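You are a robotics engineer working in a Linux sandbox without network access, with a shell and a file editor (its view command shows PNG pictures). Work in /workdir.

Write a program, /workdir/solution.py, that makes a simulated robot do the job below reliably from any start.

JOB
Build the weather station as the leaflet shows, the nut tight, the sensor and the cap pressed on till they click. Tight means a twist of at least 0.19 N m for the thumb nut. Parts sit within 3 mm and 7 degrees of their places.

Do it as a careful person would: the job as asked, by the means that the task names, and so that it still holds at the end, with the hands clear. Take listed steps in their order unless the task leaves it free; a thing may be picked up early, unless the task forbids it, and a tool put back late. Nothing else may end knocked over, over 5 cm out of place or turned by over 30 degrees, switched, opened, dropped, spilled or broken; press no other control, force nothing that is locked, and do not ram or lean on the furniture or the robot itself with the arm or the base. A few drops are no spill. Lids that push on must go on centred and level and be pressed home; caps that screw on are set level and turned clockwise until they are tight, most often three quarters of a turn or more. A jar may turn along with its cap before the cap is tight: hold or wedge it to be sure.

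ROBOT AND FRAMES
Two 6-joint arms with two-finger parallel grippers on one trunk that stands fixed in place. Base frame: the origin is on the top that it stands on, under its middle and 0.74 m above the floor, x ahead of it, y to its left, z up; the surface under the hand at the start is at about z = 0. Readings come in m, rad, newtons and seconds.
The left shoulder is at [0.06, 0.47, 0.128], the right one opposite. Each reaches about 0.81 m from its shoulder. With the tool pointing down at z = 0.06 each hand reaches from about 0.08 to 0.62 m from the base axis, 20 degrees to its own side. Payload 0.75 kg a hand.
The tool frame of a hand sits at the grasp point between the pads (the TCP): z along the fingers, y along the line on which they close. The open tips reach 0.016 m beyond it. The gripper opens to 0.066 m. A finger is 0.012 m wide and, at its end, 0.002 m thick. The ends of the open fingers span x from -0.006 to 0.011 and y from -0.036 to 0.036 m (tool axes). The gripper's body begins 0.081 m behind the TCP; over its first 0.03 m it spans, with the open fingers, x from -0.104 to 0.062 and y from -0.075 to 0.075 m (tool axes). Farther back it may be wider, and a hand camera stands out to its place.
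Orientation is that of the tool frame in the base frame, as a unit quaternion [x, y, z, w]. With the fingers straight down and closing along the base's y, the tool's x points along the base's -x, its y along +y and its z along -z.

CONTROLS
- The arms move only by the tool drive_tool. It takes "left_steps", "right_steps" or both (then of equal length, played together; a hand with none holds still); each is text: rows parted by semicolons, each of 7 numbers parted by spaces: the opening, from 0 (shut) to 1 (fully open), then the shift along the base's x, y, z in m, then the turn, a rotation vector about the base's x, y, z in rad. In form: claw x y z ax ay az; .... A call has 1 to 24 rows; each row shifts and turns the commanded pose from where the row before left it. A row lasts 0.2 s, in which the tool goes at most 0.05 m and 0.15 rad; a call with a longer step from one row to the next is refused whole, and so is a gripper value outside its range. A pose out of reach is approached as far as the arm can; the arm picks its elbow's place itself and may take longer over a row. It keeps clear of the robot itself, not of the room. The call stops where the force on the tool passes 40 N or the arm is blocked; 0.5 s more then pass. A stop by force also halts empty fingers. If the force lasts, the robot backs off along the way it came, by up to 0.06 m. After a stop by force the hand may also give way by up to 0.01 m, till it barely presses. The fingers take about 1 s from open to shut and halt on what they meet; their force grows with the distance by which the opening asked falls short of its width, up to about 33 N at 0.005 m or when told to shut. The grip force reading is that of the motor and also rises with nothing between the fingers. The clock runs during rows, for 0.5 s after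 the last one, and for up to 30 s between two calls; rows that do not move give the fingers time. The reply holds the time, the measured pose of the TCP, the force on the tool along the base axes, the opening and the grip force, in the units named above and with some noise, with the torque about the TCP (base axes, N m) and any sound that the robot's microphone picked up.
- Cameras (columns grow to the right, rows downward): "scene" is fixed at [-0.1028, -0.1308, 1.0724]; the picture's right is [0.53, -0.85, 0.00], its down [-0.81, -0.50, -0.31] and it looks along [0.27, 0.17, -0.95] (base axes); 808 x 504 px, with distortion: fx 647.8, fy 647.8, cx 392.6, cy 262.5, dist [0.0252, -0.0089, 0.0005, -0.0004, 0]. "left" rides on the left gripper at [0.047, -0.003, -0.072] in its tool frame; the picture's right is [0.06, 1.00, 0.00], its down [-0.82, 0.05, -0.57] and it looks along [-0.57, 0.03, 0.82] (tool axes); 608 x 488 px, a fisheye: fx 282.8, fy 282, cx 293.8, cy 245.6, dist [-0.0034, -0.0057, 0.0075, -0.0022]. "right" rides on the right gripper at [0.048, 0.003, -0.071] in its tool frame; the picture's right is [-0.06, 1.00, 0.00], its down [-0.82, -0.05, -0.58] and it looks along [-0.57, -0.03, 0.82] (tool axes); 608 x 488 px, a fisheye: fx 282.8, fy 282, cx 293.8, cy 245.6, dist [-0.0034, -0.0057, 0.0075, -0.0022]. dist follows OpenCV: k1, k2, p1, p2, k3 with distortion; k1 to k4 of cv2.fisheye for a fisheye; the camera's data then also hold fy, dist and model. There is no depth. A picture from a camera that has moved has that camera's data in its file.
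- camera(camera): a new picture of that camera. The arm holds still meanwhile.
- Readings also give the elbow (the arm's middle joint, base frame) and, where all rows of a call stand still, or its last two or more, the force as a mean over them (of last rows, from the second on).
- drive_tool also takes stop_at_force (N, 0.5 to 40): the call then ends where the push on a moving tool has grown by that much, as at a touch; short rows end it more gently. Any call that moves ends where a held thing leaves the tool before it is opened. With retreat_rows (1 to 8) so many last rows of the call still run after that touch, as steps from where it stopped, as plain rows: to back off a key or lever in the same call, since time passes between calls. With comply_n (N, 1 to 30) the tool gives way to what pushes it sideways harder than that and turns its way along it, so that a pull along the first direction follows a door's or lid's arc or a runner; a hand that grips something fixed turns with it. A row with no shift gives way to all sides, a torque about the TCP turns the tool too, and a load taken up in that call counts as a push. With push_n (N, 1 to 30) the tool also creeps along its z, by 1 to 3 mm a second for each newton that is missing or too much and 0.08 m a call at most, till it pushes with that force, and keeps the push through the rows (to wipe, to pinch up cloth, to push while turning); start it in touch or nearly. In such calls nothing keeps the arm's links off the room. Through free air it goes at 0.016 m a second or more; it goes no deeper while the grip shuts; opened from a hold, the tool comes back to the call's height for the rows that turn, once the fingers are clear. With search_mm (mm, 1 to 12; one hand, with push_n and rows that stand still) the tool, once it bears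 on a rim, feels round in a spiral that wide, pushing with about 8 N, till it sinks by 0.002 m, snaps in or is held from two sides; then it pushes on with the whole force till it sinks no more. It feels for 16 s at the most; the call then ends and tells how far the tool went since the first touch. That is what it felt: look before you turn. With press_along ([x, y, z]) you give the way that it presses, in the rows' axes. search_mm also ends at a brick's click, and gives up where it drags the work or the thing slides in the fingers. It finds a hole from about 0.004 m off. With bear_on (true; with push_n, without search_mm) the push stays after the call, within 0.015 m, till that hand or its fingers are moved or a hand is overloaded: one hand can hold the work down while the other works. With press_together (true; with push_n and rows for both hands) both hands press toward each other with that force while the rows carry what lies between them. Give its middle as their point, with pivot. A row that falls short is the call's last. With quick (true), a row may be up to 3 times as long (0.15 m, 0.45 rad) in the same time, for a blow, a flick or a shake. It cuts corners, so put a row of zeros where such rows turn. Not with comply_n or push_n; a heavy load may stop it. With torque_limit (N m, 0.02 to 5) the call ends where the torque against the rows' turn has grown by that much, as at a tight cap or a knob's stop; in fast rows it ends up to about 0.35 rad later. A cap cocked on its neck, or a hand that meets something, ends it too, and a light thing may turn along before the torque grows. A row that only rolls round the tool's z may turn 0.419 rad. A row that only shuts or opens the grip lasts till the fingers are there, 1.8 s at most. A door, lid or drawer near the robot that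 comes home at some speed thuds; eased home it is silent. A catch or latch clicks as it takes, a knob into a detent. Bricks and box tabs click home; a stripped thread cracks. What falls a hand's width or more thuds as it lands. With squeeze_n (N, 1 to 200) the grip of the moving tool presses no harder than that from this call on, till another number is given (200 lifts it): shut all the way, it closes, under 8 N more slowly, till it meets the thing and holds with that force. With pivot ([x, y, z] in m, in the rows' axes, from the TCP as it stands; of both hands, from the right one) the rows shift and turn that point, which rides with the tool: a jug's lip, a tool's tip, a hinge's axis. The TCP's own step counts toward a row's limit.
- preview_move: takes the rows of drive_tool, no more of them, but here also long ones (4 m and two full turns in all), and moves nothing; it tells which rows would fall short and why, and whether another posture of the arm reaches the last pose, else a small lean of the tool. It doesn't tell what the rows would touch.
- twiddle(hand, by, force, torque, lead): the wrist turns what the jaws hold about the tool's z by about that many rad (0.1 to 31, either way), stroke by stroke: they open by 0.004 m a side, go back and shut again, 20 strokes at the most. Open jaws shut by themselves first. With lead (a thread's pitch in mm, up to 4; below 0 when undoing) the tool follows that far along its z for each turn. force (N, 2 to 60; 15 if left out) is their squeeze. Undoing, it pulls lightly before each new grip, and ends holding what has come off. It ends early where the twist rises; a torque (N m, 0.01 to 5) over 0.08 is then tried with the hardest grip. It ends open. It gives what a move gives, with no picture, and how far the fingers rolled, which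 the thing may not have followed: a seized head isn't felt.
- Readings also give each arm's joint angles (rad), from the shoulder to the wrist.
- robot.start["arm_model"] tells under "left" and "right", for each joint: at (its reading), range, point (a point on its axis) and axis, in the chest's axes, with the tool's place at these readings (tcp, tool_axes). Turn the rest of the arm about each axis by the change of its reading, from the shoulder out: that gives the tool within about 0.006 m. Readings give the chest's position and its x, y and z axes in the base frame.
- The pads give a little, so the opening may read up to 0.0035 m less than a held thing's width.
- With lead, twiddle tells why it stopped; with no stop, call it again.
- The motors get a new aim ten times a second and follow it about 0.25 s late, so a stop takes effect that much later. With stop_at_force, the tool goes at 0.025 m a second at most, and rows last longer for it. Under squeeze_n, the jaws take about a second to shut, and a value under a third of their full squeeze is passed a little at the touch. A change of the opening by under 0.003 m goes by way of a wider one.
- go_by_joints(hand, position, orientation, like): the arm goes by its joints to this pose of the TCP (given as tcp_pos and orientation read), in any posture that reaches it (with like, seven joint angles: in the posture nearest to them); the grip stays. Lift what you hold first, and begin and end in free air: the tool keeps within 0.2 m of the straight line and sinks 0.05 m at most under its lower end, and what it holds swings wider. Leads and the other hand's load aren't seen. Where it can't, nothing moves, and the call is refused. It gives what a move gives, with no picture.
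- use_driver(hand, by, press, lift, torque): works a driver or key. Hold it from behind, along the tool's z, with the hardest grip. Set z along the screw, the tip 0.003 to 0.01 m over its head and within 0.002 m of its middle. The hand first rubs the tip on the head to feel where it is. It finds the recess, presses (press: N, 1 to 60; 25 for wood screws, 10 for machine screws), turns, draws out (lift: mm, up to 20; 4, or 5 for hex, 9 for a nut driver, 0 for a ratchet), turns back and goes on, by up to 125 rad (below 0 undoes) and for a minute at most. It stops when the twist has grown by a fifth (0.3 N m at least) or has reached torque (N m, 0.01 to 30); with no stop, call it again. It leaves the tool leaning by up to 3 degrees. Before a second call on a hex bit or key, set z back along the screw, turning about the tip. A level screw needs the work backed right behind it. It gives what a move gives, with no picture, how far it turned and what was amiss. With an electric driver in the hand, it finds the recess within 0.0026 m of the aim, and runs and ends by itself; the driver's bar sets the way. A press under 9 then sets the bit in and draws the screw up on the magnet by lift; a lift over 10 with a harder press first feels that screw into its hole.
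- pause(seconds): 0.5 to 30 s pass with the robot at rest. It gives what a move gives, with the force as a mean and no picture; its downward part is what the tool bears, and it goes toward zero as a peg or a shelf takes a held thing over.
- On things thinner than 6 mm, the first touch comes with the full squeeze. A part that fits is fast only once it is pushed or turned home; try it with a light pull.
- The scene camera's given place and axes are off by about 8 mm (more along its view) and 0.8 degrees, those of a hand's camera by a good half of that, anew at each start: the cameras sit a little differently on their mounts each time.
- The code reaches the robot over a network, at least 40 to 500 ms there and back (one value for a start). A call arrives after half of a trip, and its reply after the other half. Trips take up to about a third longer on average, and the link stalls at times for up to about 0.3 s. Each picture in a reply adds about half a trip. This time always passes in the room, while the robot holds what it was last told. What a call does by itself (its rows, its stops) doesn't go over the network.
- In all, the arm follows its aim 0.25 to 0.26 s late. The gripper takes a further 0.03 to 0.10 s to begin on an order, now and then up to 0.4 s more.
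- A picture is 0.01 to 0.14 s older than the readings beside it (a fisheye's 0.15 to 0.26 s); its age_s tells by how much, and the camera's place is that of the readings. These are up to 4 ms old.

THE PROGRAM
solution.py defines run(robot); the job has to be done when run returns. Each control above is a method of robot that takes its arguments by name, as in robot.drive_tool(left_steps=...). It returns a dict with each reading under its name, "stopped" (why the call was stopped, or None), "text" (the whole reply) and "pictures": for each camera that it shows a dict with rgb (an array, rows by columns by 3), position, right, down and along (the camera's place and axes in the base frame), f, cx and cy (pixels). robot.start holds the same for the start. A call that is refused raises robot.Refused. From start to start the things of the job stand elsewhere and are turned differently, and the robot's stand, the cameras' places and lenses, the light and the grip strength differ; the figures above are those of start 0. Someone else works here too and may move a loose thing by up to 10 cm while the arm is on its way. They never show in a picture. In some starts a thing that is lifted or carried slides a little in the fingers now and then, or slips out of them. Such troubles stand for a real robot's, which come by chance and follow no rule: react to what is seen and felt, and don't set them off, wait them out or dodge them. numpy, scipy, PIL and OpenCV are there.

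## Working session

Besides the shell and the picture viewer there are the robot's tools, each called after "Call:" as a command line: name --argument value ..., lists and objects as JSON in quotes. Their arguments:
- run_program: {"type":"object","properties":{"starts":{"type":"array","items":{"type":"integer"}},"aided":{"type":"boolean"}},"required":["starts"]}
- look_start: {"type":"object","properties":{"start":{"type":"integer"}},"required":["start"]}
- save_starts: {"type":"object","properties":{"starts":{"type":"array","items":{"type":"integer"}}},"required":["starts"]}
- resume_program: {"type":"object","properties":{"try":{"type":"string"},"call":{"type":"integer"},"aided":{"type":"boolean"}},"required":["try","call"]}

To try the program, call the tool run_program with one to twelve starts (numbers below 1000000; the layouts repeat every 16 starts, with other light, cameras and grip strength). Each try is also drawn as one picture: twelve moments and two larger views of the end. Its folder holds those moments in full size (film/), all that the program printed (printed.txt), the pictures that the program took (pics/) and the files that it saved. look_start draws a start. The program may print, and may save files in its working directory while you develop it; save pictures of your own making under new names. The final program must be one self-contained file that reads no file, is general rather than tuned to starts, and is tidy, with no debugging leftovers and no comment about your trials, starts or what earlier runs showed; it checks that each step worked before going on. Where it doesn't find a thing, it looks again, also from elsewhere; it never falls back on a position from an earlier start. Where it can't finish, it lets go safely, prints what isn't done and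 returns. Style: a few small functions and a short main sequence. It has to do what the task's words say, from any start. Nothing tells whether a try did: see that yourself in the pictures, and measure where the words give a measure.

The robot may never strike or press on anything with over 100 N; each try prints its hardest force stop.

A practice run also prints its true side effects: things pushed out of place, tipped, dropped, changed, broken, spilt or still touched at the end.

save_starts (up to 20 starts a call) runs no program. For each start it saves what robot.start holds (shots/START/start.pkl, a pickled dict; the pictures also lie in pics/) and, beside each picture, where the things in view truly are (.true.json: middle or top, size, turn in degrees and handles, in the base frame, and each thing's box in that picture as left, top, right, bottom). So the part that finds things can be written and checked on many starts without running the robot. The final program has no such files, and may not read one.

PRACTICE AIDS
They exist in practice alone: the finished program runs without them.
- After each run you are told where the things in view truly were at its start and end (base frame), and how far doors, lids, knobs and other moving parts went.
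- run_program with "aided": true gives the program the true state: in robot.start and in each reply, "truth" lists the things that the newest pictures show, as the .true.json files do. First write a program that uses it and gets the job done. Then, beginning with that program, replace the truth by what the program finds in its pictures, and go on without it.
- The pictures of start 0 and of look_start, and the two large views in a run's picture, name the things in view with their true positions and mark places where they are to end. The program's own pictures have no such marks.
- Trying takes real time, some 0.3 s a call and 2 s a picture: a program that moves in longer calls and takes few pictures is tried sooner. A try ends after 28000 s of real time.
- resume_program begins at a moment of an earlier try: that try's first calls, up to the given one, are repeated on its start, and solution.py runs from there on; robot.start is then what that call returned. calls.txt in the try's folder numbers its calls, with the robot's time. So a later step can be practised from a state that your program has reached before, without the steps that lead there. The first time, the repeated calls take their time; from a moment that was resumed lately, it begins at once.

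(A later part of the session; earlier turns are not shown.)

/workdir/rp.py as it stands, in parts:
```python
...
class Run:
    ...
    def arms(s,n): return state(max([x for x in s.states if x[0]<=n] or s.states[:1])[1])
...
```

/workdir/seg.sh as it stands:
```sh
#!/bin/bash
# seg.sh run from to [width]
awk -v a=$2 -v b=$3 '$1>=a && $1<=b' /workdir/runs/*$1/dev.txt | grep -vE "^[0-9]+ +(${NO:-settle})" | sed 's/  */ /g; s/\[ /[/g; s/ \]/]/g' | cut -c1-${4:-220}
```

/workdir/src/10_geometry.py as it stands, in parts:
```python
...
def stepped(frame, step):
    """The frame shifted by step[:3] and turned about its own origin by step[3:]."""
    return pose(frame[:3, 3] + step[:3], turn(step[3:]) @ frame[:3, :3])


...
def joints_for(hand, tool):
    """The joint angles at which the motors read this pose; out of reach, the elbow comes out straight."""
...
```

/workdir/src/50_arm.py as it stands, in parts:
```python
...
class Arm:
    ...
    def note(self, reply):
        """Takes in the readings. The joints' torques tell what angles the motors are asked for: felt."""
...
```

```bash
cd /workdir && ./seg.sh 033_start56 60 176 190 | grep -v "seek obs"; cat > q3.py <<'E'
from rp import *
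R=Run(sys.argv[1]); h=sys.argv[2]
for n in range(int(sys.argv[3]),int(sys.argv[4])+1):
    l=R.L[n]
    if h+'_steps' in l[2]:
        S=np.array([[float(v) for v in r.split()] for r in l[2][h+'_steps'].split(';')]); print(n,l[3]['time_s'],len(S),np.delete(l[3][h+'_joint angles'],2),np.array(l[3][h+'_tcp_pos'])*1e3,l[3][h+'_wrist_force'],l[3][h+'_finger_gap'])
E
python q3.py 033_start56 right 166 176; python q3.py 033_start56 right 355 360;  python q3.py 033_start56 right 415 423
```

```text
64 stock board 0.95 [299. -244. 1.] foot 0.88 [251. -37. 0.] louvre 0.97 [94. 195. 0.] louvre 0.93 [368. 190. 2.] louvre 0.96 [229. 345. 1.] louvre 0.95 [317. 348. 2.] roof 1.00 [274. 116. 2
128 stock board 0.95 [299. -244. 1.] foot 0.89 [251. -37. 0.] louvre 0.96 [93. 195. 1.] louvre 0.91 [368. 190. 1.] louvre 0.97 [228. 345. 1.] louvre 0.92 [317. 348. 2.] roof 1.00 [275. 116. 
128 STEP the sensor
129 SAVE 0 t=298 cpu=81
129 handy foot 3.06 inf 0.75 [210. -0. 0.] 2.92 3.01
129 plan foot right 3.01 20.00 [1.05 0.26 1.48 0.26 1.22 -1.04] [1.33 0.28 1.45 -0.22 1.15 0.53]
131 seek take foot 0.91/700 d[0.4 -0.6 1.3 -0.2 -0.2 -0.1]
133 seek take foot 0.88/1567 d[-0. -0.3 0.1 0. 0. 0.]
137 gap 5.40 5.80
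144 watch 0.32 False
146 watch 0.28 False
150 SAVE handy0 t=346 cpu=85
150 plan sensor right 2.03 50.00 [0.04 0. 2.76 2.52 0.6 -2.93] [0.9 0.53 1.7 1.02 1.09 -2.12]
153 seek take sensor 0.95/138 d[1.1 -0.3 -1.1 -0.4 -1.3 -4.]
155 seek take sensor 0.95/297 d[2.1 1.2 -0.8 -0.7 0.7 -0.4]
166 gap 12.80 14.00
166 watch 1.77 False
169 TROUBLE the right arm did not get where it was sent ['succeeds', 'mount_sensor', 'put_on', 'bring', 'carry', 'travel', 'follow']
170 SAVE t169 t=388 cpu=86
171 TROUBLE the right arm did not get where it was sent ['succeeds', 'free_hand', 'carry', 'slide', 'follow']
172 SAVE t171 t=393 cpu=86
174 TEXT drive_tool {} heard: thud
166 373.8 2 [ 0.12  0.    2.77  2.77  0.56 -3.05] [ 376.6 -392.8   27.1] [0.6, -0.7, -3.0] 0.0128
168 382.7 10 [ 0.12 -0.21  2.72  2.31  0.39 -2.56] [ 376.2 -376.6   74.4] [1.1, 1.2, -2.4] 0.0128
169 387.2 19 [ 0.98  0.49  1.66  1.32  1.15 -2.3 ] [187.6  34.5 116.8] [2.1, 0.9, 0.0] 0.0128
171 391.9 15 [ 1.03  0.49  1.65  1.62  1.15 -2.44] [174.1  69.6 168.3] [3.5, -7.5, -12.0] 0.0128
173 396.0 12 [ 1.07  0.51  1.67  1.93  1.12 -2.56] [180.   94.8 195.6] [0.6, -10.5, -13.6] 0.0128
174 397.3 2 [ 1.07  0.51  1.67  1.94  1.12 -2.56] [180.8  95.1 196.9] [3.1, -6.5, -12.4] 0.0262
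175 400.2 11 [ 1.    0.45  1.77  1.96  1.22 -2.69] [196.7  62.1 207.5] [5.2, 5.9, -3.0] 0.0268
356 776.5 24 [ 1.09 -0.48  2.25 -1.16  0.41 -0.2 ] [ 300.4 -164.7  296.7] [4.2, 9.1, 3.7] 0.0268
357 777.6 2 [ 1.09 -0.48  2.25 -1.15  0.41 -0.21] [ 299.8 -164.8  295.5] [2.1, 2.0, -1.1] 0.0268
360 786.1 22 [ 0.37 -0.38  1.9  -0.02  1.67  0.09] [ 279.7 -388.6  245.3] [-2.8, -0.1, -4.1] 0.0268
416 891.7 19 [ 0.76 -0.09  1.68  0.17  1.45 -1.11] [ 291.2 -202.4  228.7] [-3.9, -4.6, -5.1] 0.0268
419 899.2 18 [ 0.39 -0.41  1.91 -0.24  1.65  0.38] [ 292.1 -424.9  253.7] [-0.5, -0.5, -2.6] 0.0268
421 901.7 4 [ 0.4  -0.41  1.91 -0.24  1.65  0.39] [ 291.8 -423.6  253.7] [0.4, 0.9, -2.0] 0.0268
423 904.1 4 [ 0.4  -0.41  1.92 -0.24  1.65  0.39] [ 291.8 -424.1  253.6] [-2.3, -1.2, -2.5] 0.0268
```

```bash
cd /workdir && NO=xx ./seg.sh 033_start56 150 168 190 | grep settle; python - <<'E'
from rp import *
R=Run('033_start56'); arms=R.arms(151); a=arms[1]; aim=a.aim
for n in range(151,172):
    l=R.L[n]
    if 'right_steps' in l[2]:
        S=np.array([[float(v) for v in r.split()] for r in l[2]['right_steps'].split(';')])
        for s in S:
            aim=stepped(aim,s[1:])
            if n==168: print('   ',joints_for('right',aim))
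        a.note(l[3]); print(n,joints_for('right',aim),a.q,a.felt,a.force,l[3]['right_ft_torque'])
print(R.L[168][3]['text'][:900])
E
```

```text
157 settle [0.65 1.65 -2.9] [-0.34 0.01 0.21]
158 settle [1.45 0.65 -0.11] [-0.28 -0.16 -0.57]
159 settle [-0.21 0.83 -2.06] [-0.49 0.43 -0.62]
160 settle [1.88 2.98 1.55] [-0.23 -1.01 0.21]
161 settle [1.44 2.58 0.94] [-0.18 -0.75 0.24]
162 settle [1.31 2.78 -0.07] [-0.13 -0.74 0.15]
163 settle [-1.81 3.97 -2.23] [-0.33 0.27 0.36]
164 settle [1.34 3.21 1.76] [0.06 -1.22 0.21]
151 [-0.01 -0.4   2.76  1.76  0.38 -2.13] [ 0.   -0.4   2.76  1.73  0.36 -2.09] [ 0.   -0.41  2.76  1.73  0.36 -2.09] [ 8.2 -0.3  1.1] [0.03, 0.0, 0.11]
152 [-0.01 -0.4   2.75  1.75  0.38 -2.13] [ 0.   -0.41  2.76  1.74  0.36 -2.11] [ 0.   -0.41  2.75  1.75  0.37 -2.11] [-1.6 -0.3  1.8] [-0.04, 0.03, 0.04]
154 [ 0.06 -0.19  2.86  2.61  0.53 -2.95] [ 0.07 -0.18  2.86  2.62  0.53 -2.96] [ 0.07 -0.19  2.86  2.62  0.53 -2.96] [-0.9  0.7 -2.9] [0.07, -0.1, -0.04]
156 [ 0.11 -0.12  2.82  2.72  0.53 -3.01] [ 0.11 -0.1   2.82  2.73  0.53 -3.02] [ 0.11 -0.11  2.82  2.73  0.53 -3.02] [ 2.5 -1.9 -8.5] [0.09, -0.23, 0.14]
157 [ 0.13 -0.01  2.77  2.8   0.59 -3.08] [ 0.13 -0.01  2.77  2.78  0.58 -3.06] [ 0.13 -0.01  2.77  2.79  0.58 -3.06] [-2.  -1.9 -0.7] [0.06, -0.19, 0.1]
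158 [ 0.13  0.01  2.77  2.79  0.62 -3.09] [ 0.12  0.01  2.77  2.76  0.59 -3.06] [ 0.12 -0.    2.76  2.76  0.59 -3.06] [-4.   1.1  0.1] [0.01, 0.1, -0.08]
159 [ 0.15  0.    2.77  2.85  0.6  -3.12] [ 0.11  0.01  2.77  2.75  0.6  -3.06] [ 0.11 -0.    2.77  2.76  0.6  -3.06] [-2.4 -1.  -0.2] [0.08, -0.13, 0.07]
160 [0.17 0.   2.77 2.91 0.59 3.13] [ 0.12  0.    2.77  2.77  0.57 -3.05] [ 0.12 -0.01  2.76  2.77  0.57 -3.05] [ 0.8 -1.4 -7.1] [-0.06, 0.13, 0.03]
161 [0.18 0.   2.77 2.96 0.6  3.09] [ 0.12  0.    2.77  2.78  0.57 -3.06] [ 0.12 -0.01  2.77  2.78  0.58 -3.06] [ 3.2 -0.2 -4.8] [-0.12, 0.22, 0.06]
162 [0.2  0.   2.77 3.   0.6  3.06] [ 0.12 -0.    2.77  2.77  0.57 -3.05] [ 0.12 -0.02  2.76  2.77  0.57 -3.06] [ -0.2   0.7 -11.1] [0.13, -0.22, -0.04]
163 [0.19 0.02 2.77 2.98 0.62 3.06] [ 0.11  0.    2.77  2.78  0.59 -3.07] [ 0.11 -0.    2.76  2.78  0.6  -3.06] [-2.  -1.4  2.6] [-0.1, 0.23, 0.06]
164 [0.21 0.01 2.77 3.02 0.6  3.04] [ 0.12  0.    2.77  2.77  0.56 -3.05] [ 0.12 -0.01  2.76  2.77  0.56 -3.05] [ -2.2  -1.6 -10.2] [0.09, -0.25, 0.0]
165 [0.22 0.01 2.77 3.05 0.61 3.02] [ 0.12  0.    2.77  2.77  0.56 -3.06] [ 0.12 -0.01  2.76  2.78  0.57 -3.05] [ 0.5 -1.  -3.6] [-0.15, 0.27, 0.06]
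166 [0.22 0.01 2.77 3.05 0.61 3.02] [ 0.12  0.    2.77  2.77  0.56 -3.05] [ 0.12 -0.01  2.76  2.77  0.57 -3.05] [ 0.6 -0.7 -3. ] [0.09, -0.2, -0.04]
    [ 0.22 -0.02  2.76  3.02  0.58  3.05]
    [ 0.22 -0.05  2.76  3.    0.55  3.07]
    [ 0.21 -0.08  2.75  2.97  0.52  3.1 ]
    [ 0.21 -0.11  2.74  2.92  0.48 -3.13]
    [ 0.21 -0.15  2.74  2.87  0.44 -3.08]
    [ 0.21 -0.19  2.73  2.8   0.4  -3.01]
    [ 0.21 -0.22  2.72  2.73  0.37 -2.93]
    [ 0.21 -0.22  2.72  2.73  0.37 -2.93]
    [ 0.21 -0.22  2.72  2.73  0.37 -2.93]
    [ 0.21 -0.22  2.73  2.74  0.37 -2.93]
168 [ 0.21 -0.22  2.73  2.74  0.37 -2.93] [ 0.11 -0.21  2.72  2.3   0.39 -2.55] [ 0.11 -0.22  2.71  2.3   0.4  -2.56] [ 1.1  1.2 -2.4] [-0.16, 0.17, -0.18]
169 [ 0.99  0.47  1.69  1.4   1.11 -2.4 ] [ 0.98  0.5   1.65  1.32  1.15 -2.3 ] [ 0.98  0.48  1.65  1.32  1.15 -2.31] [2.1 0.9 0. ] [-0.11, -0.06, -0.05]
171 [ 1.07  0.46  1.65  1.73  1.13 -2.64] [ 1.03  0.49  1.65  1.62  1.15 -2.44] [ 1.04  0.45  1.62  1.61  1.15 -2.49] [  3.5  -7.5 -12. ] [0.55, 1.47, -0.41]
time_s: 382.7
left_tcp_pos: [0.2599, 0.0478, 0.0662]
left_orientation: [0.812, 0.445, -0.323, 0.195]
left_wrist_force: [-3.7, 4.2, -1.4]
left_ft_torque: [-0.08, -0.07, 0.23]
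left_finger_gap: 0.066
left_grasp_force: 0.2
left_joint angles: [0.841, 0.367, 0.0, 1.838, 0.974, 0.93, -1.908]
left_elbow: [0.1691, 0.349, 0.3871]
right_tcp_pos: [0.3762, -0.3766, 0.0744]
right_orientation: [-0.206, 0.868, 0.108, 0.439]
right_wrist_force: [1.1, 1.2, -2.4]
right_ft_torque: [-0.16, 0.17, -0.18]
right_finger_gap: 0.0128
right_grasp_force: 33.4
right_joint angles: [0.115, -0.209, 0.0, 2.716, 2.309, 0.391, -2.56]
right_elbow: [0.0559, -0.4701, 0.434]
right joints allow a turn about the tool's z of: [5.585, -0.524]
chest position: [0.0001, 0.0002, 0.1282]
chest axes: [[1.0, 0.0, 0.0], [0.0, 1.0, 0.0], [0.0, 0.0, 1.0]]
```

```bash
cd /workdir && wc -l src/*
```

```text
   154 src/10_geometry.py
   166 src/20_views.py
   136 src/30_shapes.py
   155 src/40_fit.py
   172 src/42_find.py
    74 src/45_space.py
   216 src/50_arm.py
   134 src/55_look.py
   203 src/60_grasp.py
   247 src/70_build.py
    90 src/80_steps.py
     9 src/90_main.py
    59 src/dev.py
    46 src/e1.py
    34 src/e10.py
    11 src/e11.py
    23 src/e12.py
    36 src/e2.py
    15 src/e3.py
    22 src/e4.py
    39 src/e5.py
    14 src/e6.py
     9 src/e7.py
    13 src/e8.py
    17 src/e9.py
    14 src/f.py
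    23 src/kin.py
    35 src/x_base.py
  2166 total
```

```bash
cd /workdir && cat src/00* src/10* src/20* src/30* 2>/dev/null
```

```text
"""Builds the weather station of the leaflet with two soft arms and their hand cameras.

The arms first calibrate themselves from their own pictures. Every part is then found by fitting
its outline to pictures, and is picked, measured in the hand, steered to its place and checked.
Poses are 4 x 4 matrices in the base frame. Lengths are in m, those of the shapes in mm.
"""
import collections
import functools
import itertools

import cv2
import numpy as np
from scipy.spatial import ConvexHull
from scipy.spatial.distance import cdist
from scipy.spatial.transform import Rotation

MM = 0.001
DEG = np.pi / 180
X, Y, Z = np.eye(3)
DICE = np.random.default_rng(0)


class Trouble(Exception):
    """A step did not work as planned."""


# ---------------------------------------------------------------- poses

def pose(position=(0, 0, 0), axes=np.eye(3)):
    result = np.eye(4)
    result[:3, :3], result[:3, 3] = axes, position
    return result


def turn(vector):
    return cv2.Rodrigues(np.asarray(vector, float))[0]


def turned(vector):
    return pose(axes=turn(vector))


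def inverse(frame):
    return pose(-frame[:3, :3].T @ frame[:3, 3], frame[:3, :3].T)


def apply(frame, points):
    return points @ frame[:3, :3].T + frame[:3, 3]


def shifted(frame, shift):
    return pose(frame[:3, 3] + shift, frame[:3, :3])


def stepped(frame, step):
    """The frame shifted by step[:3] and turned about its own origin by step[3:]."""
    return pose(frame[:3, 3] + step[:3], turn(step[3:]) @ frame[:3, :3])


def step_between(start, end):
    rotation = Rotation.from_matrix(end[:3, :3] @ start[:3, :3].T)
    return np.concatenate([end[:3, 3] - start[:3, 3], rotation.as_rotvec()])


def length(vectors):
    return np.sqrt(np.sum(np.square(vectors), axis=-1))


def unit(vectors):
    return vectors / np.maximum(length(vectors), 1e-12)[..., None]


def heading(angle):
    return np.array([np.cos(angle), np.sin(angle), 0])


def bearing_of(vector):
    return np.arctan2(vector[1], vector[0])


def wrapped(angle, period=2 * np.pi):
    return (angle + period / 2) % period - period / 2


def angle_between(a, b):
    return np.arccos(np.clip(a @ b, -1, 1))


# ---------------------------------------------------------------- arm kinematics

SIDE = {"left": 1, "right": -1}
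UPPER_ARM, FOREARM, HAND = np.array([0.05955, 0, 0.3]), 0.3, 0.19974
JOINT_RANGE = np.array([[-3.0, -1.7, 0.42, -2.9, 0.22, -3.0], [3.0, 1.15, 3.0, 2.9, 2.12, 3.0]])
EASY_RANGE = JOINT_RANGE + [[0.2], [-0.2]]
CAMERA_MOUNT = {"left": pose([0.0474, -0.0029, -0.071], turn([-0.49064, -0.46182, 1.45901])),
                "right": pose([0.0474, 0.0029, -0.071], turn([-0.46856, -0.49797, 1.57385]))}


def shoulder(hand):
    return np.array([0.06, 0.47 * SIDE[hand], 0.128])


def chain(hand, q):
    """The tool's pose as the motors read it, and a point and the axis of each joint."""
    upper = turn(q[0] * Z) @ turn(q[1] * Y)
    lower = upper @ turn((q[2] - np.pi / 2) * Y) @ turn(q[3] * X)
    tool = lower @ turn((q[4] + np.pi / 2) * Y) @ turn(q[5] * Z)
    root = shoulder(hand)
    elbow = root + upper @ UPPER_ARM
    wrist = elbow + lower[:, 0] * FOREARM
    return (pose(wrist + tool[:, 2] * HAND, tool), np.array([root, root, elbow, wrist, wrist, wrist]),
            np.array([Z, upper[:, 1], upper[:, 1], lower[:, 0], lower[:, 1], tool[:, 2]]))


def joints_for(hand, tool):
    """The joint angles at which the motors read this pose; out of reach, the elbow comes out straight."""
    wrist = tool[:3, 3] - tool[:3, 2] * HAND - shoulder(hand)
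    upper, crook = length(UPPER_ARM), np.arctan2(UPPER_ARM[0], UPPER_ARM[2])
    bend = np.arccos(np.clip((wrist @ wrist - upper ** 2 - FOREARM ** 2) / (2 * upper * FOREARM), -1, 1))
    lean = np.arctan2(length(wrist[:2]), wrist[2]) - np.arctan2(FOREARM * np.sin(bend), upper + FOREARM * np.cos(bend))
    m = (turn(bearing_of(wrist) * Z) @ turn((lean + bend - np.pi / 2) * Y)).T @ tool[:3, :3]
    return np.array([bearing_of(wrist), lean - crook, bend + crook, np.arctan2(m[1, 2], -m[2, 2]),
                     np.arccos(np.clip(m[0, 2], -1, 1)), np.arctan2(m[0, 1], -m[0, 0])])


def weight_torques(tool, points, axes):
    """The torques of the arm's own weight about its joints."""
    middles = [(points[1] + points[2]) / 2, (points[2] + points[3]) / 2, points[3] + tool[:3, :3] @ [-0.015, 0, 0.09]]
    levers = np.array(middles)[:, None] - points
    borne = np.arange(6) < np.array([[2], [3], [6]])
    return 7.8 * np.sum(borne * (axes[:, 1] * levers[..., 0] - axes[:, 0] * levers[..., 1]), axis=0)


class ArmModel:
    """Where a hand and its camera truly are: errors of the stand, joints, camera mount and flex."""
    SPREAD = np.array([8, 8, 8, 10, 10, 1, 15, 15, 15, 60, 40, 40, 5, 5, 5, 7, 7, 7, 0.01, 1, 2, 5, 5, 5]) * 1e-3

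    def __init__(self, hand):
        self.hand, self.errors = hand, np.zeros(24)

    def tool(self, q):
        e = self.errors
        true_q = q + e[6:12] + e[18:] * weight_torques(*chain(self.hand, q))
        stand = pose(shoulder(self.hand))
        return stepped(stand, e[:6]) @ inverse(stand) @ chain(self.hand, true_q)[0]

    def mount(self):
        return stepped(CAMERA_MOUNT[self.hand], self.errors[12:18])

    def joints(self, tool, rounds=3):
        q = nominal = joints_for(self.hand, tool)
        for _ in range(rounds):
            q = q + wrapped(nominal - joints_for(self.hand, self.tool(q)))
        return q


# ---------------------------------------------------------------- pictures

class View:
    """A hand camera's picture, with the joint angles and the finger gap at which it was taken."""

    def __init__(self, picture, model, q, gap):
        self.lens, self.model, self.q, self.gap = picture, model, q, gap
        self.rgb, self.focal = picture["rgb"], picture["f"]
        self.locate()

    def locate(self):
        self.tool = self.model.tool(self.q)
        self.camera = self.tool @ self.model.mount()
        self.hands = [fingers(self.tool, self.gap)]

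    def stretch(self, angle):
        k, square = self.lens["dist"], angle * angle
        return 1 + square * (k[0] + square * (k[1] + square * (k[2] + square * k[3])))

    def pixels(self, points):
        x, y, z = np.moveaxis(apply(inverse(self.camera), points), -1, 0)
        radius = np.maximum(np.hypot(x, y), 1e-9)
        angle = np.minimum(np.arctan2(radius, z), 1.5)
        scale = angle * self.stretch(angle) / radius
        return np.stack([self.lens["cx"] + self.focal * scale * x, self.lens["cy"] + self.lens["fy"] * scale * y], -1)

    def rays(self, pixels):
        """Unit rays in the camera's axes."""
        flat = (pixels - [self.lens["cx"], self.lens["cy"]]) / [self.focal, self.lens["fy"]]
        angle = length(flat)
        for _ in range(4):
            angle = length(flat) / self.stretch(angle)
        return np.column_stack([unit(flat) * np.sin(angle)[:, None], np.cos(angle)])

    def shows(self, pixels, rim=6):
        size = np.array(self.rgb.shape[1::-1])
        inside = np.all((pixels > rim) & (pixels < size - 1 - rim), axis=-1)
        return inside & (length(pixels - [self.lens["cx"], self.lens["cy"]]) < 1.07 * self.focal - rim)

    def open_area(self, bodies, rim):
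        """The part of the picture that neither the lens's rim, the fingers nor these bodies cover."""
        area = cv2.circle(np.zeros(self.rgb.shape[:2], np.uint8), (round(self.lens["cx"]), round(self.lens["cy"])),
                          round(1.07 * self.focal), 1, -1)
        for body in self.hands + bodies:
            for solid in body.shape:
                pixels = self.pixels(apply(body.pose, solid.edges[:, 0]))
                pixels = pixels[length(pixels - [self.lens["cx"], self.lens["cy"]]) < 1.4 * self.focal]
                if len(pixels):
                    cv2.fillConvexPoly(area, cv2.convexHull(pixels.round().astype(np.int32)), 0)
        return cv2.erode(area, np.ones((2 * rim + 1, 2 * rim + 1)))


def sample(image, pixels):
    return cv2.remap(image, pixels.astype(np.float32), None, cv2.INTER_LINEAR, borderMode=cv2.BORDER_CONSTANT)


# ---------------------------------------------------------------- calibration

def features(view):
    finder = cv2.SIFT_create(1200, contrastThreshold=0.02, enable_precise_upscale=True)
    points, marks = finder.detectAndCompute(cv2.cvtColor(view.rgb, cv2.COLOR_RGB2GRAY), view.open_area([], 22))
    return (view.rays(np.array([p.pt for p in points])), np.array([p.size for p in points]),
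            np.sqrt(marks / marks.sum(axis=1, keepdims=True)))


def match_views(views):
    """For features seen twice: the numbers of both views, both rays, and how unsharp they are."""
    found = [features(view) for view in views]
    matches = []
    for i, j in itertools.combinations(range(len(views)), 2):
        likeness = found[i][2] @ found[j][2].T
        a, b = np.arange(len(likeness)), likeness.argmax(axis=1)
        best, mutual = likeness[a, b], likeness.argmax(axis=0)[b] == a
        likeness[a, b] = 0
        keep = mutual & (1 - best < 0.6 * (1 - likeness.max(axis=1)))
        u, v, size = found[i][0][a[keep]], found[j][0][b[keep]], found[i][1][a[keep]] + found[j][1][b[keep]]
        if len(u) >= 15:
            agree = cv2.findEssentialMat(u[:, :2] / u[:, 2:], v[:, :2] / v[:, 2:], np.eye(3), cv2.RANSAC, 0.99, 0.006, 100)[1]
            if agree is not None and agree.sum() >= 12:
                matches += [(i, j, u[k], v[k], np.hypot(1, size[k] / 12)) for k in np.flatnonzero(agree)]
    return [np.array(column) for column in zip(*matches)]


def match_rays(views, matches):
    """For each match, in the base frame: the way between both cameras, both rays and the first camera's place."""
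    i, j, u, v, _ = matches
    cameras = np.array([view.camera for view in views])
    a, b = np.einsum("nij,nj->ni", cameras[i, :3, :3], u), np.einsum("nij,nj->ni", cameras[j, :3, :3], v)
    return cameras[j, :3, 3] - cameras[i, :3, 3], a, b, cameras[i, :3, 3]


def match_misses(views, matches):
    """The angles by which matched rays miss each other, and their slopes for a step of either camera."""
    (base, a, b, _), blur = match_rays(views, matches), matches[4]
    across_a, across_b, normal = np.cross(base, a), np.cross(b, base), np.cross(a, b)
    scale = np.sqrt(length(across_a) ** 2 + length(across_b) ** 2 + 1e-6)[:, None]
    miss = np.sum(base * normal, axis=1, keepdims=True) / scale
    by_shift = normal - miss * (np.cross(a, across_a) - np.cross(b, across_b)) / scale
    weight = 1 / (scale * blur[:, None])
    return (miss[:, 0] / blur, np.hstack([-by_shift, np.cross(a, across_b)]) * weight,
            np.hstack([by_shift, np.cross(b, across_a)]) * weight)


def camera_slopes(view, models):
    """How the view's camera moves with each error of the arm models."""
    slopes = np.zeros((6, len(models), 24))
    for k in range(24):
        view.model.errors[k] += 1e-5
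        moved = view.model.tool(view.q) @ view.model.mount()
        view.model.errors[k] -= 1e-5
        slopes[:, models.index(view.model), k] = step_between(view.camera, moved) / 1e-5
    return slopes.reshape(6, -1)


def calibrate(models, views, matches):
    """Sets the arm models so that the rays of matched features meet."""
    stiffness = np.tile(ArmModel.SPREAD, len(models)) ** -2
    for scale in np.r_[np.geomspace(0.05, 0.002, 12), [0.002] * 4]:
        miss, by_first, by_second = match_misses(views, matches)
        slopes = np.zeros((len(miss), len(stiffness)))
        for k, view in enumerate(views):
            own = camera_slopes(view, models)
            slopes[matches[0] == k] += by_first[matches[0] == k] @ own
            slopes[matches[1] == k] += by_second[matches[1] == k] @ own
        weighted = slopes.T * (0.1 / scale ** 2 / (1 + (miss / scale) ** 2) ** 2)
        errors = np.concatenate([model.errors for model in models])
        errors -= np.linalg.solve(weighted @ slopes + np.diag(stiffness), weighted @ miss + stiffness * errors)
        for model, part in zip(models, errors.reshape(-1, 24)):
            model.errors = part
        for view in views:
            view.locate()
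    return np.median(abs(miss))


def landmarks(views, matches):
    """The points at which matched rays meet."""
    base, a, b, eyes = match_rays(views, matches)
    normal = np.cross(a, b)
    depth = np.sum(np.cross(base, b) * unit(normal), axis=1) / np.maximum(length(normal), 0.01)
    sure = (length(normal) > 0.12) & (abs(np.sum(base * unit(normal), axis=1)) < MM) & (depth > 0) & (depth < 0.7)
    return (eyes + a * depth[:, None])[sure]


def plane_through(points, widths, slopes):
    """The plane z = slopes . (x, y, 1) that most points lie on, narrowed down from a first guess."""
    terms = np.column_stack([points[:, :2], np.ones(len(points))])
    crowd = np.sum(cdist(points, points[::len(points) // 500 + 1]) < 0.02, axis=1) + 1
    for width in widths:
        miss = points[:, 2] - terms @ slopes
        weighted = terms.T / (1 + (miss / width) ** 2) ** 2 / np.sqrt(crowd)
        slopes = slopes + np.linalg.solve(weighted @ terms + 0.01 * np.eye(3), weighted @ miss)
    return slopes, abs(points[:, 2] - terms @ slopes) < 2 * widths[-1]


def level(models, views, points):
    """Sets both stands so that the table, the lowest layer of points near z = 0, lies at z = 0."""
    points = points[abs(points[:, 2] + 2 * MM) < 9 * MM]
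    slopes, _ = plane_through(points, np.geomspace(3, 0.6, 12) * MM, np.quantile(points[:, 2], 0.25) * Z)
    table = pose(slopes[2] * Z, turn([slopes[1], -slopes[0], 0]))
    for model in models:
        stand = pose(shoulder(model.hand))
        model.errors[:6] = step_between(stand, inverse(table) @ stepped(stand, model.errors[:6]))
    for view in views:
        view.locate()


# ---------------------------------------------------------------- shapes

class Solid:
    """A convex piece of one colour, with points along its edges. Only traced pieces are fitted."""

    def __init__(self, colour, corners, traced=True):
        self.colour, self.traced, self.corners = colour, traced, np.array(corners, float) * MM
        self.middle = self.corners.mean(axis=0)
        self.radius = length(self.corners - self.middle).max()
        hull = ConvexHull(self.corners)
        self.planes, self.bulky = np.unique(hull.equations.round(7), axis=0), hull.volume > 0.1 * MM * hull.area
        rows = []
        for face, k in itertools.product(range(len(hull.simplices)), range(3)):
            other = hull.neighbors[face, k]
            normals = hull.equations[[face, other], :3]
            if face < other and normals[0] @ normals[1] < 0.99999:
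                a, b = self.corners[np.delete(hull.simplices[face], k)]
                count = max(1, round(length(b - a) / max(1.2 * MM, self.radius / 25)))
                rows += [(a + (b - a) * (i + 0.5) / count, (b - a) / count, *normals) for i in range(count)]
        self.edges = np.array(rows)

    def distance(self, points):
        return np.max(points @ self.planes[:, :3].T + self.planes[:, 3], axis=1)

    def outline(self, eye):
        """Points of the outline seen from eye, their outward normals and the edge each stands for."""
        facing = np.einsum("nij,nj->ni", self.edges[:, 2:], eye - self.edges[:, 0])
        points, along, first, second = np.moveaxis(self.edges[facing.prod(axis=1) < 0], 1, 0)
        outward = unit(np.cross(along, points - eye))
        return points, outward * np.sign(np.sum(outward * (points - self.middle), axis=1))[:, None], along

    def entered(self, eye, points):
        """The share of the way from eye to each point at which the ray enters, or infinity."""
        ways, share = points - eye, np.full(len(points), np.inf)
        near = length(np.cross(unit(ways), self.middle - eye)) < self.radius
        if near.any():
            rate = ways[near] @ self.planes[:, :3].T
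            cut = -(self.planes[:, :3] @ eye + self.planes[:, 3]) / (rate + 1e-15)
            enter, leave = np.where(rate < 0, cut, 0).max(axis=1), np.where(rate >= 0, cut, np.inf).min(axis=1)
            share[near] = np.where(enter < leave, enter, np.inf)
        return share


class Body:
    """A thing of a known shape at a pose, and how well it matched the pictures when it was last fitted."""

    def __init__(self, kind, frame, shape=None):
        self.kind, self.pose, self.shape = kind, frame, shape or SHAPES[kind]
        self.radius = max(length(solid.corners).max() for solid in self.shape)
        self.match = 0.0

    def corners(self):
        return apply(self.pose, np.vstack([solid.corners for solid in self.shape]))

    def middle(self):
        return apply(self.pose, self.shape[0].middle)

    def distance(self, points):
        local = apply(inverse(self.pose), points)
        return np.min([solid.distance(local) for solid in self.shape if solid.bulky], axis=0)

    def balls(self):
        return np.array([[*solid.middle, solid.radius] for solid in self.shape])

    def take_on(self, part, seat):
        """Makes the part, at this pose in the body's own axes, a piece of the body."""
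        added = [Solid(solid.colour, apply(seat, solid.corners) / MM, solid.traced) for solid in part.shape]
        self.__init__(self.kind, self.pose, self.shape + added)


def lathe(*rings, sides=48):
    """Corners of a round piece from (radius, height) pairs."""
    return np.array([r * heading(a) + z * Z for r, z in rings for a in np.arange(sides) * 2 * np.pi / sides])


def box(xs, ys, zs, bevel=0.0):
    corners = np.array(list(itertools.product(xs, ys, zs)), float)
    inward = np.sign(corners.mean(axis=0) - corners) * bevel
    return np.vstack([corners + inward * (1 - axis) for axis in (X, Y, Z)]) if bevel else corners


def spun(corners, vector):
    return corners @ turn(vector).T


def disc(colour, radius, height):
    return Solid(colour, lathe((radius, height), (radius, height + 0.02), sides=16 + int(radius)))


@functools.cache
def finger_shapes(half):
    finger = np.vstack([box((-1.7, 8.5), (0, 2), (15.3,)), box((-26, 23), (6, 28), (-46, -60))]) + [0, half, 0]
    root = box((-26, 23), (half + 6, 78), (-46, -97))
    return [Solid("dark", corners * [1, side, 1], False) for corners in (finger, root) for side in (1, -1)]


def fingers(tool, gap):
    return Body("fingers", tool, finger_shapes(round(gap / MM) / 2))


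BOWL = spun(lathe(*[(16.2 * np.cos(a), -16.2 * np.sin(a)) for a in np.linspace(0, 1.45, 7)], sides=28), -90 * DEG * X)
BLOCKS = [(-94, 42), (-16, 42), (62, 42)]
LEAFLET_LEAN = 27 * DEG
SHAPES = {
    "foot": [Solid("grey", lathe((48, 2.7), (48, 11), (47, 12), sides=60)), Solid("white", lathe((28, 12), (28, 17.6))),
             Solid("black", box((-7.7, 7.7), (-23.65, -14.15), (17.6, 25))),
             Solid("metal", lathe((6.4, 17.6), (6.4, 47.5), sides=16)), Solid("metal", lathe((3.9, 47.5), (3.9, 135), sides=16)),
             Solid("metal", lathe((2.9, 135), (2.9, 169), (1, 172), sides=16))],
    "sensor": [Solid("green", box((-7, 7), (-4.4, 4.4), (5.5, 20), 1)), Solid("yellow", box((-4.4, 4.4), (-1.45, 1.45), (0, 5.5)))],
    "louvre": [Solid("white", lathe((28, 0), (28, 8.5), (7, 13))), Solid("white", lathe((6.5, 8), (6.5, 16), sides=16), False),
               disc("hole", 4.2, 16), disc("crease", 28, 8.5)],
    "roof": [Solid("blue", lathe((28, 0), (28, 8.4), (18.8, 16))), disc("hole", 4.2, 16)],
    "nut": [Solid("yellow", lathe((12.7, 4.5), (12.7, 14), sides=32)), Solid("yellow", lathe((8, 0), (8, 4.5), sides=16), False),
            disc("hole", 4.35, 14)],
    "bearing": [Solid("metal", lathe((10.8, 0), (10.8, 7), sides=32)), disc("red", 8.85, 7), disc("metal", 5.5, 7.02)],
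    "hub": [Solid("orange", lathe((26, 0), (26, 21))), disc("hole", 3.15, 21),
            *[Solid("hole", spun(box((13.4, 20.6), (-3.6, 3.6), (21, 21.02)), k * 120 * DEG * Z)) for k in range(3)]],
    "cap": [Solid("red", lathe((6.7, 0), (6.7, 21), (1.7, 24), sides=24))],
    "cup": [Solid("black", BOWL + [43.2, 2.2, 0]), Solid("black", box((-6, 6), (-6, 6), (-6.8, 6.7), 0.6)),
            Solid("black", box((-3.3, 3.3), (-3.3, 3.3), (-21.4, 0), 0.5)), Solid("black", box((0, 29), (-2.5, 2.5), (-2.1, 2.1)))],
    "board": [Solid("wood", box((-120, 120), (-75, 75), (0, 11))), Solid("wood", box((-102, -86), (-43, -33), (11, 19)), False),
              *[Solid("wood", box((x - 9, x + 9), (y - 9, y + 9), (11, 27)), False) for x, y in BLOCKS],
              *[Solid("hole", box((x - 3.7, x + 3.7), (y - 3.7, y + 3.7), (27, 27.02))) for x, y in BLOCKS]],
    "leaflet": [Solid("white", spun(box((-210, 210), (0, 3), (0, 297)), -LEAFLET_LEAN * X)),
                Solid("table", np.vstack([box((-205, 205), (15, 193), (0,)), box((-205, 205), (140, 193), (250,))]), False)],
    "post": [Solid("dark", lathe((56, 0), (56, 25), sides=16), False),
             *[Solid("dark", lathe((25, z), (25, z + 200), sides=12), False) for z in (0, 200, 400)]],
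    "stand": [Solid("dark", lathe((110, 0), (110, 12), sides=16), False), Solid("dark", box((-200, 0), (-60, 60), (0, 45)), False),
              Solid("dark", lathe((72, 0), (72, 70), (55, 150), sides=12), False)],
    "barred": [Solid("table", box((-200, 107), (-74, 74), (-50, 99), 16), False),
               Solid("table", lathe((97, 0), (110, 35), (110, 65), (97, 100), (70, 135), sides=24), False)],
    "unseen": [Solid("table", box((80, 380), (-60, 180), (0, 172)), False), Solid("table", box((-150, 600), (-550, 550), (0, 35)), False),
               Solid("table", np.vstack([box((330, 700), (-330, 420), (0,)), box((465, 700), (-330, 420), (265,))]), False)],
}
```

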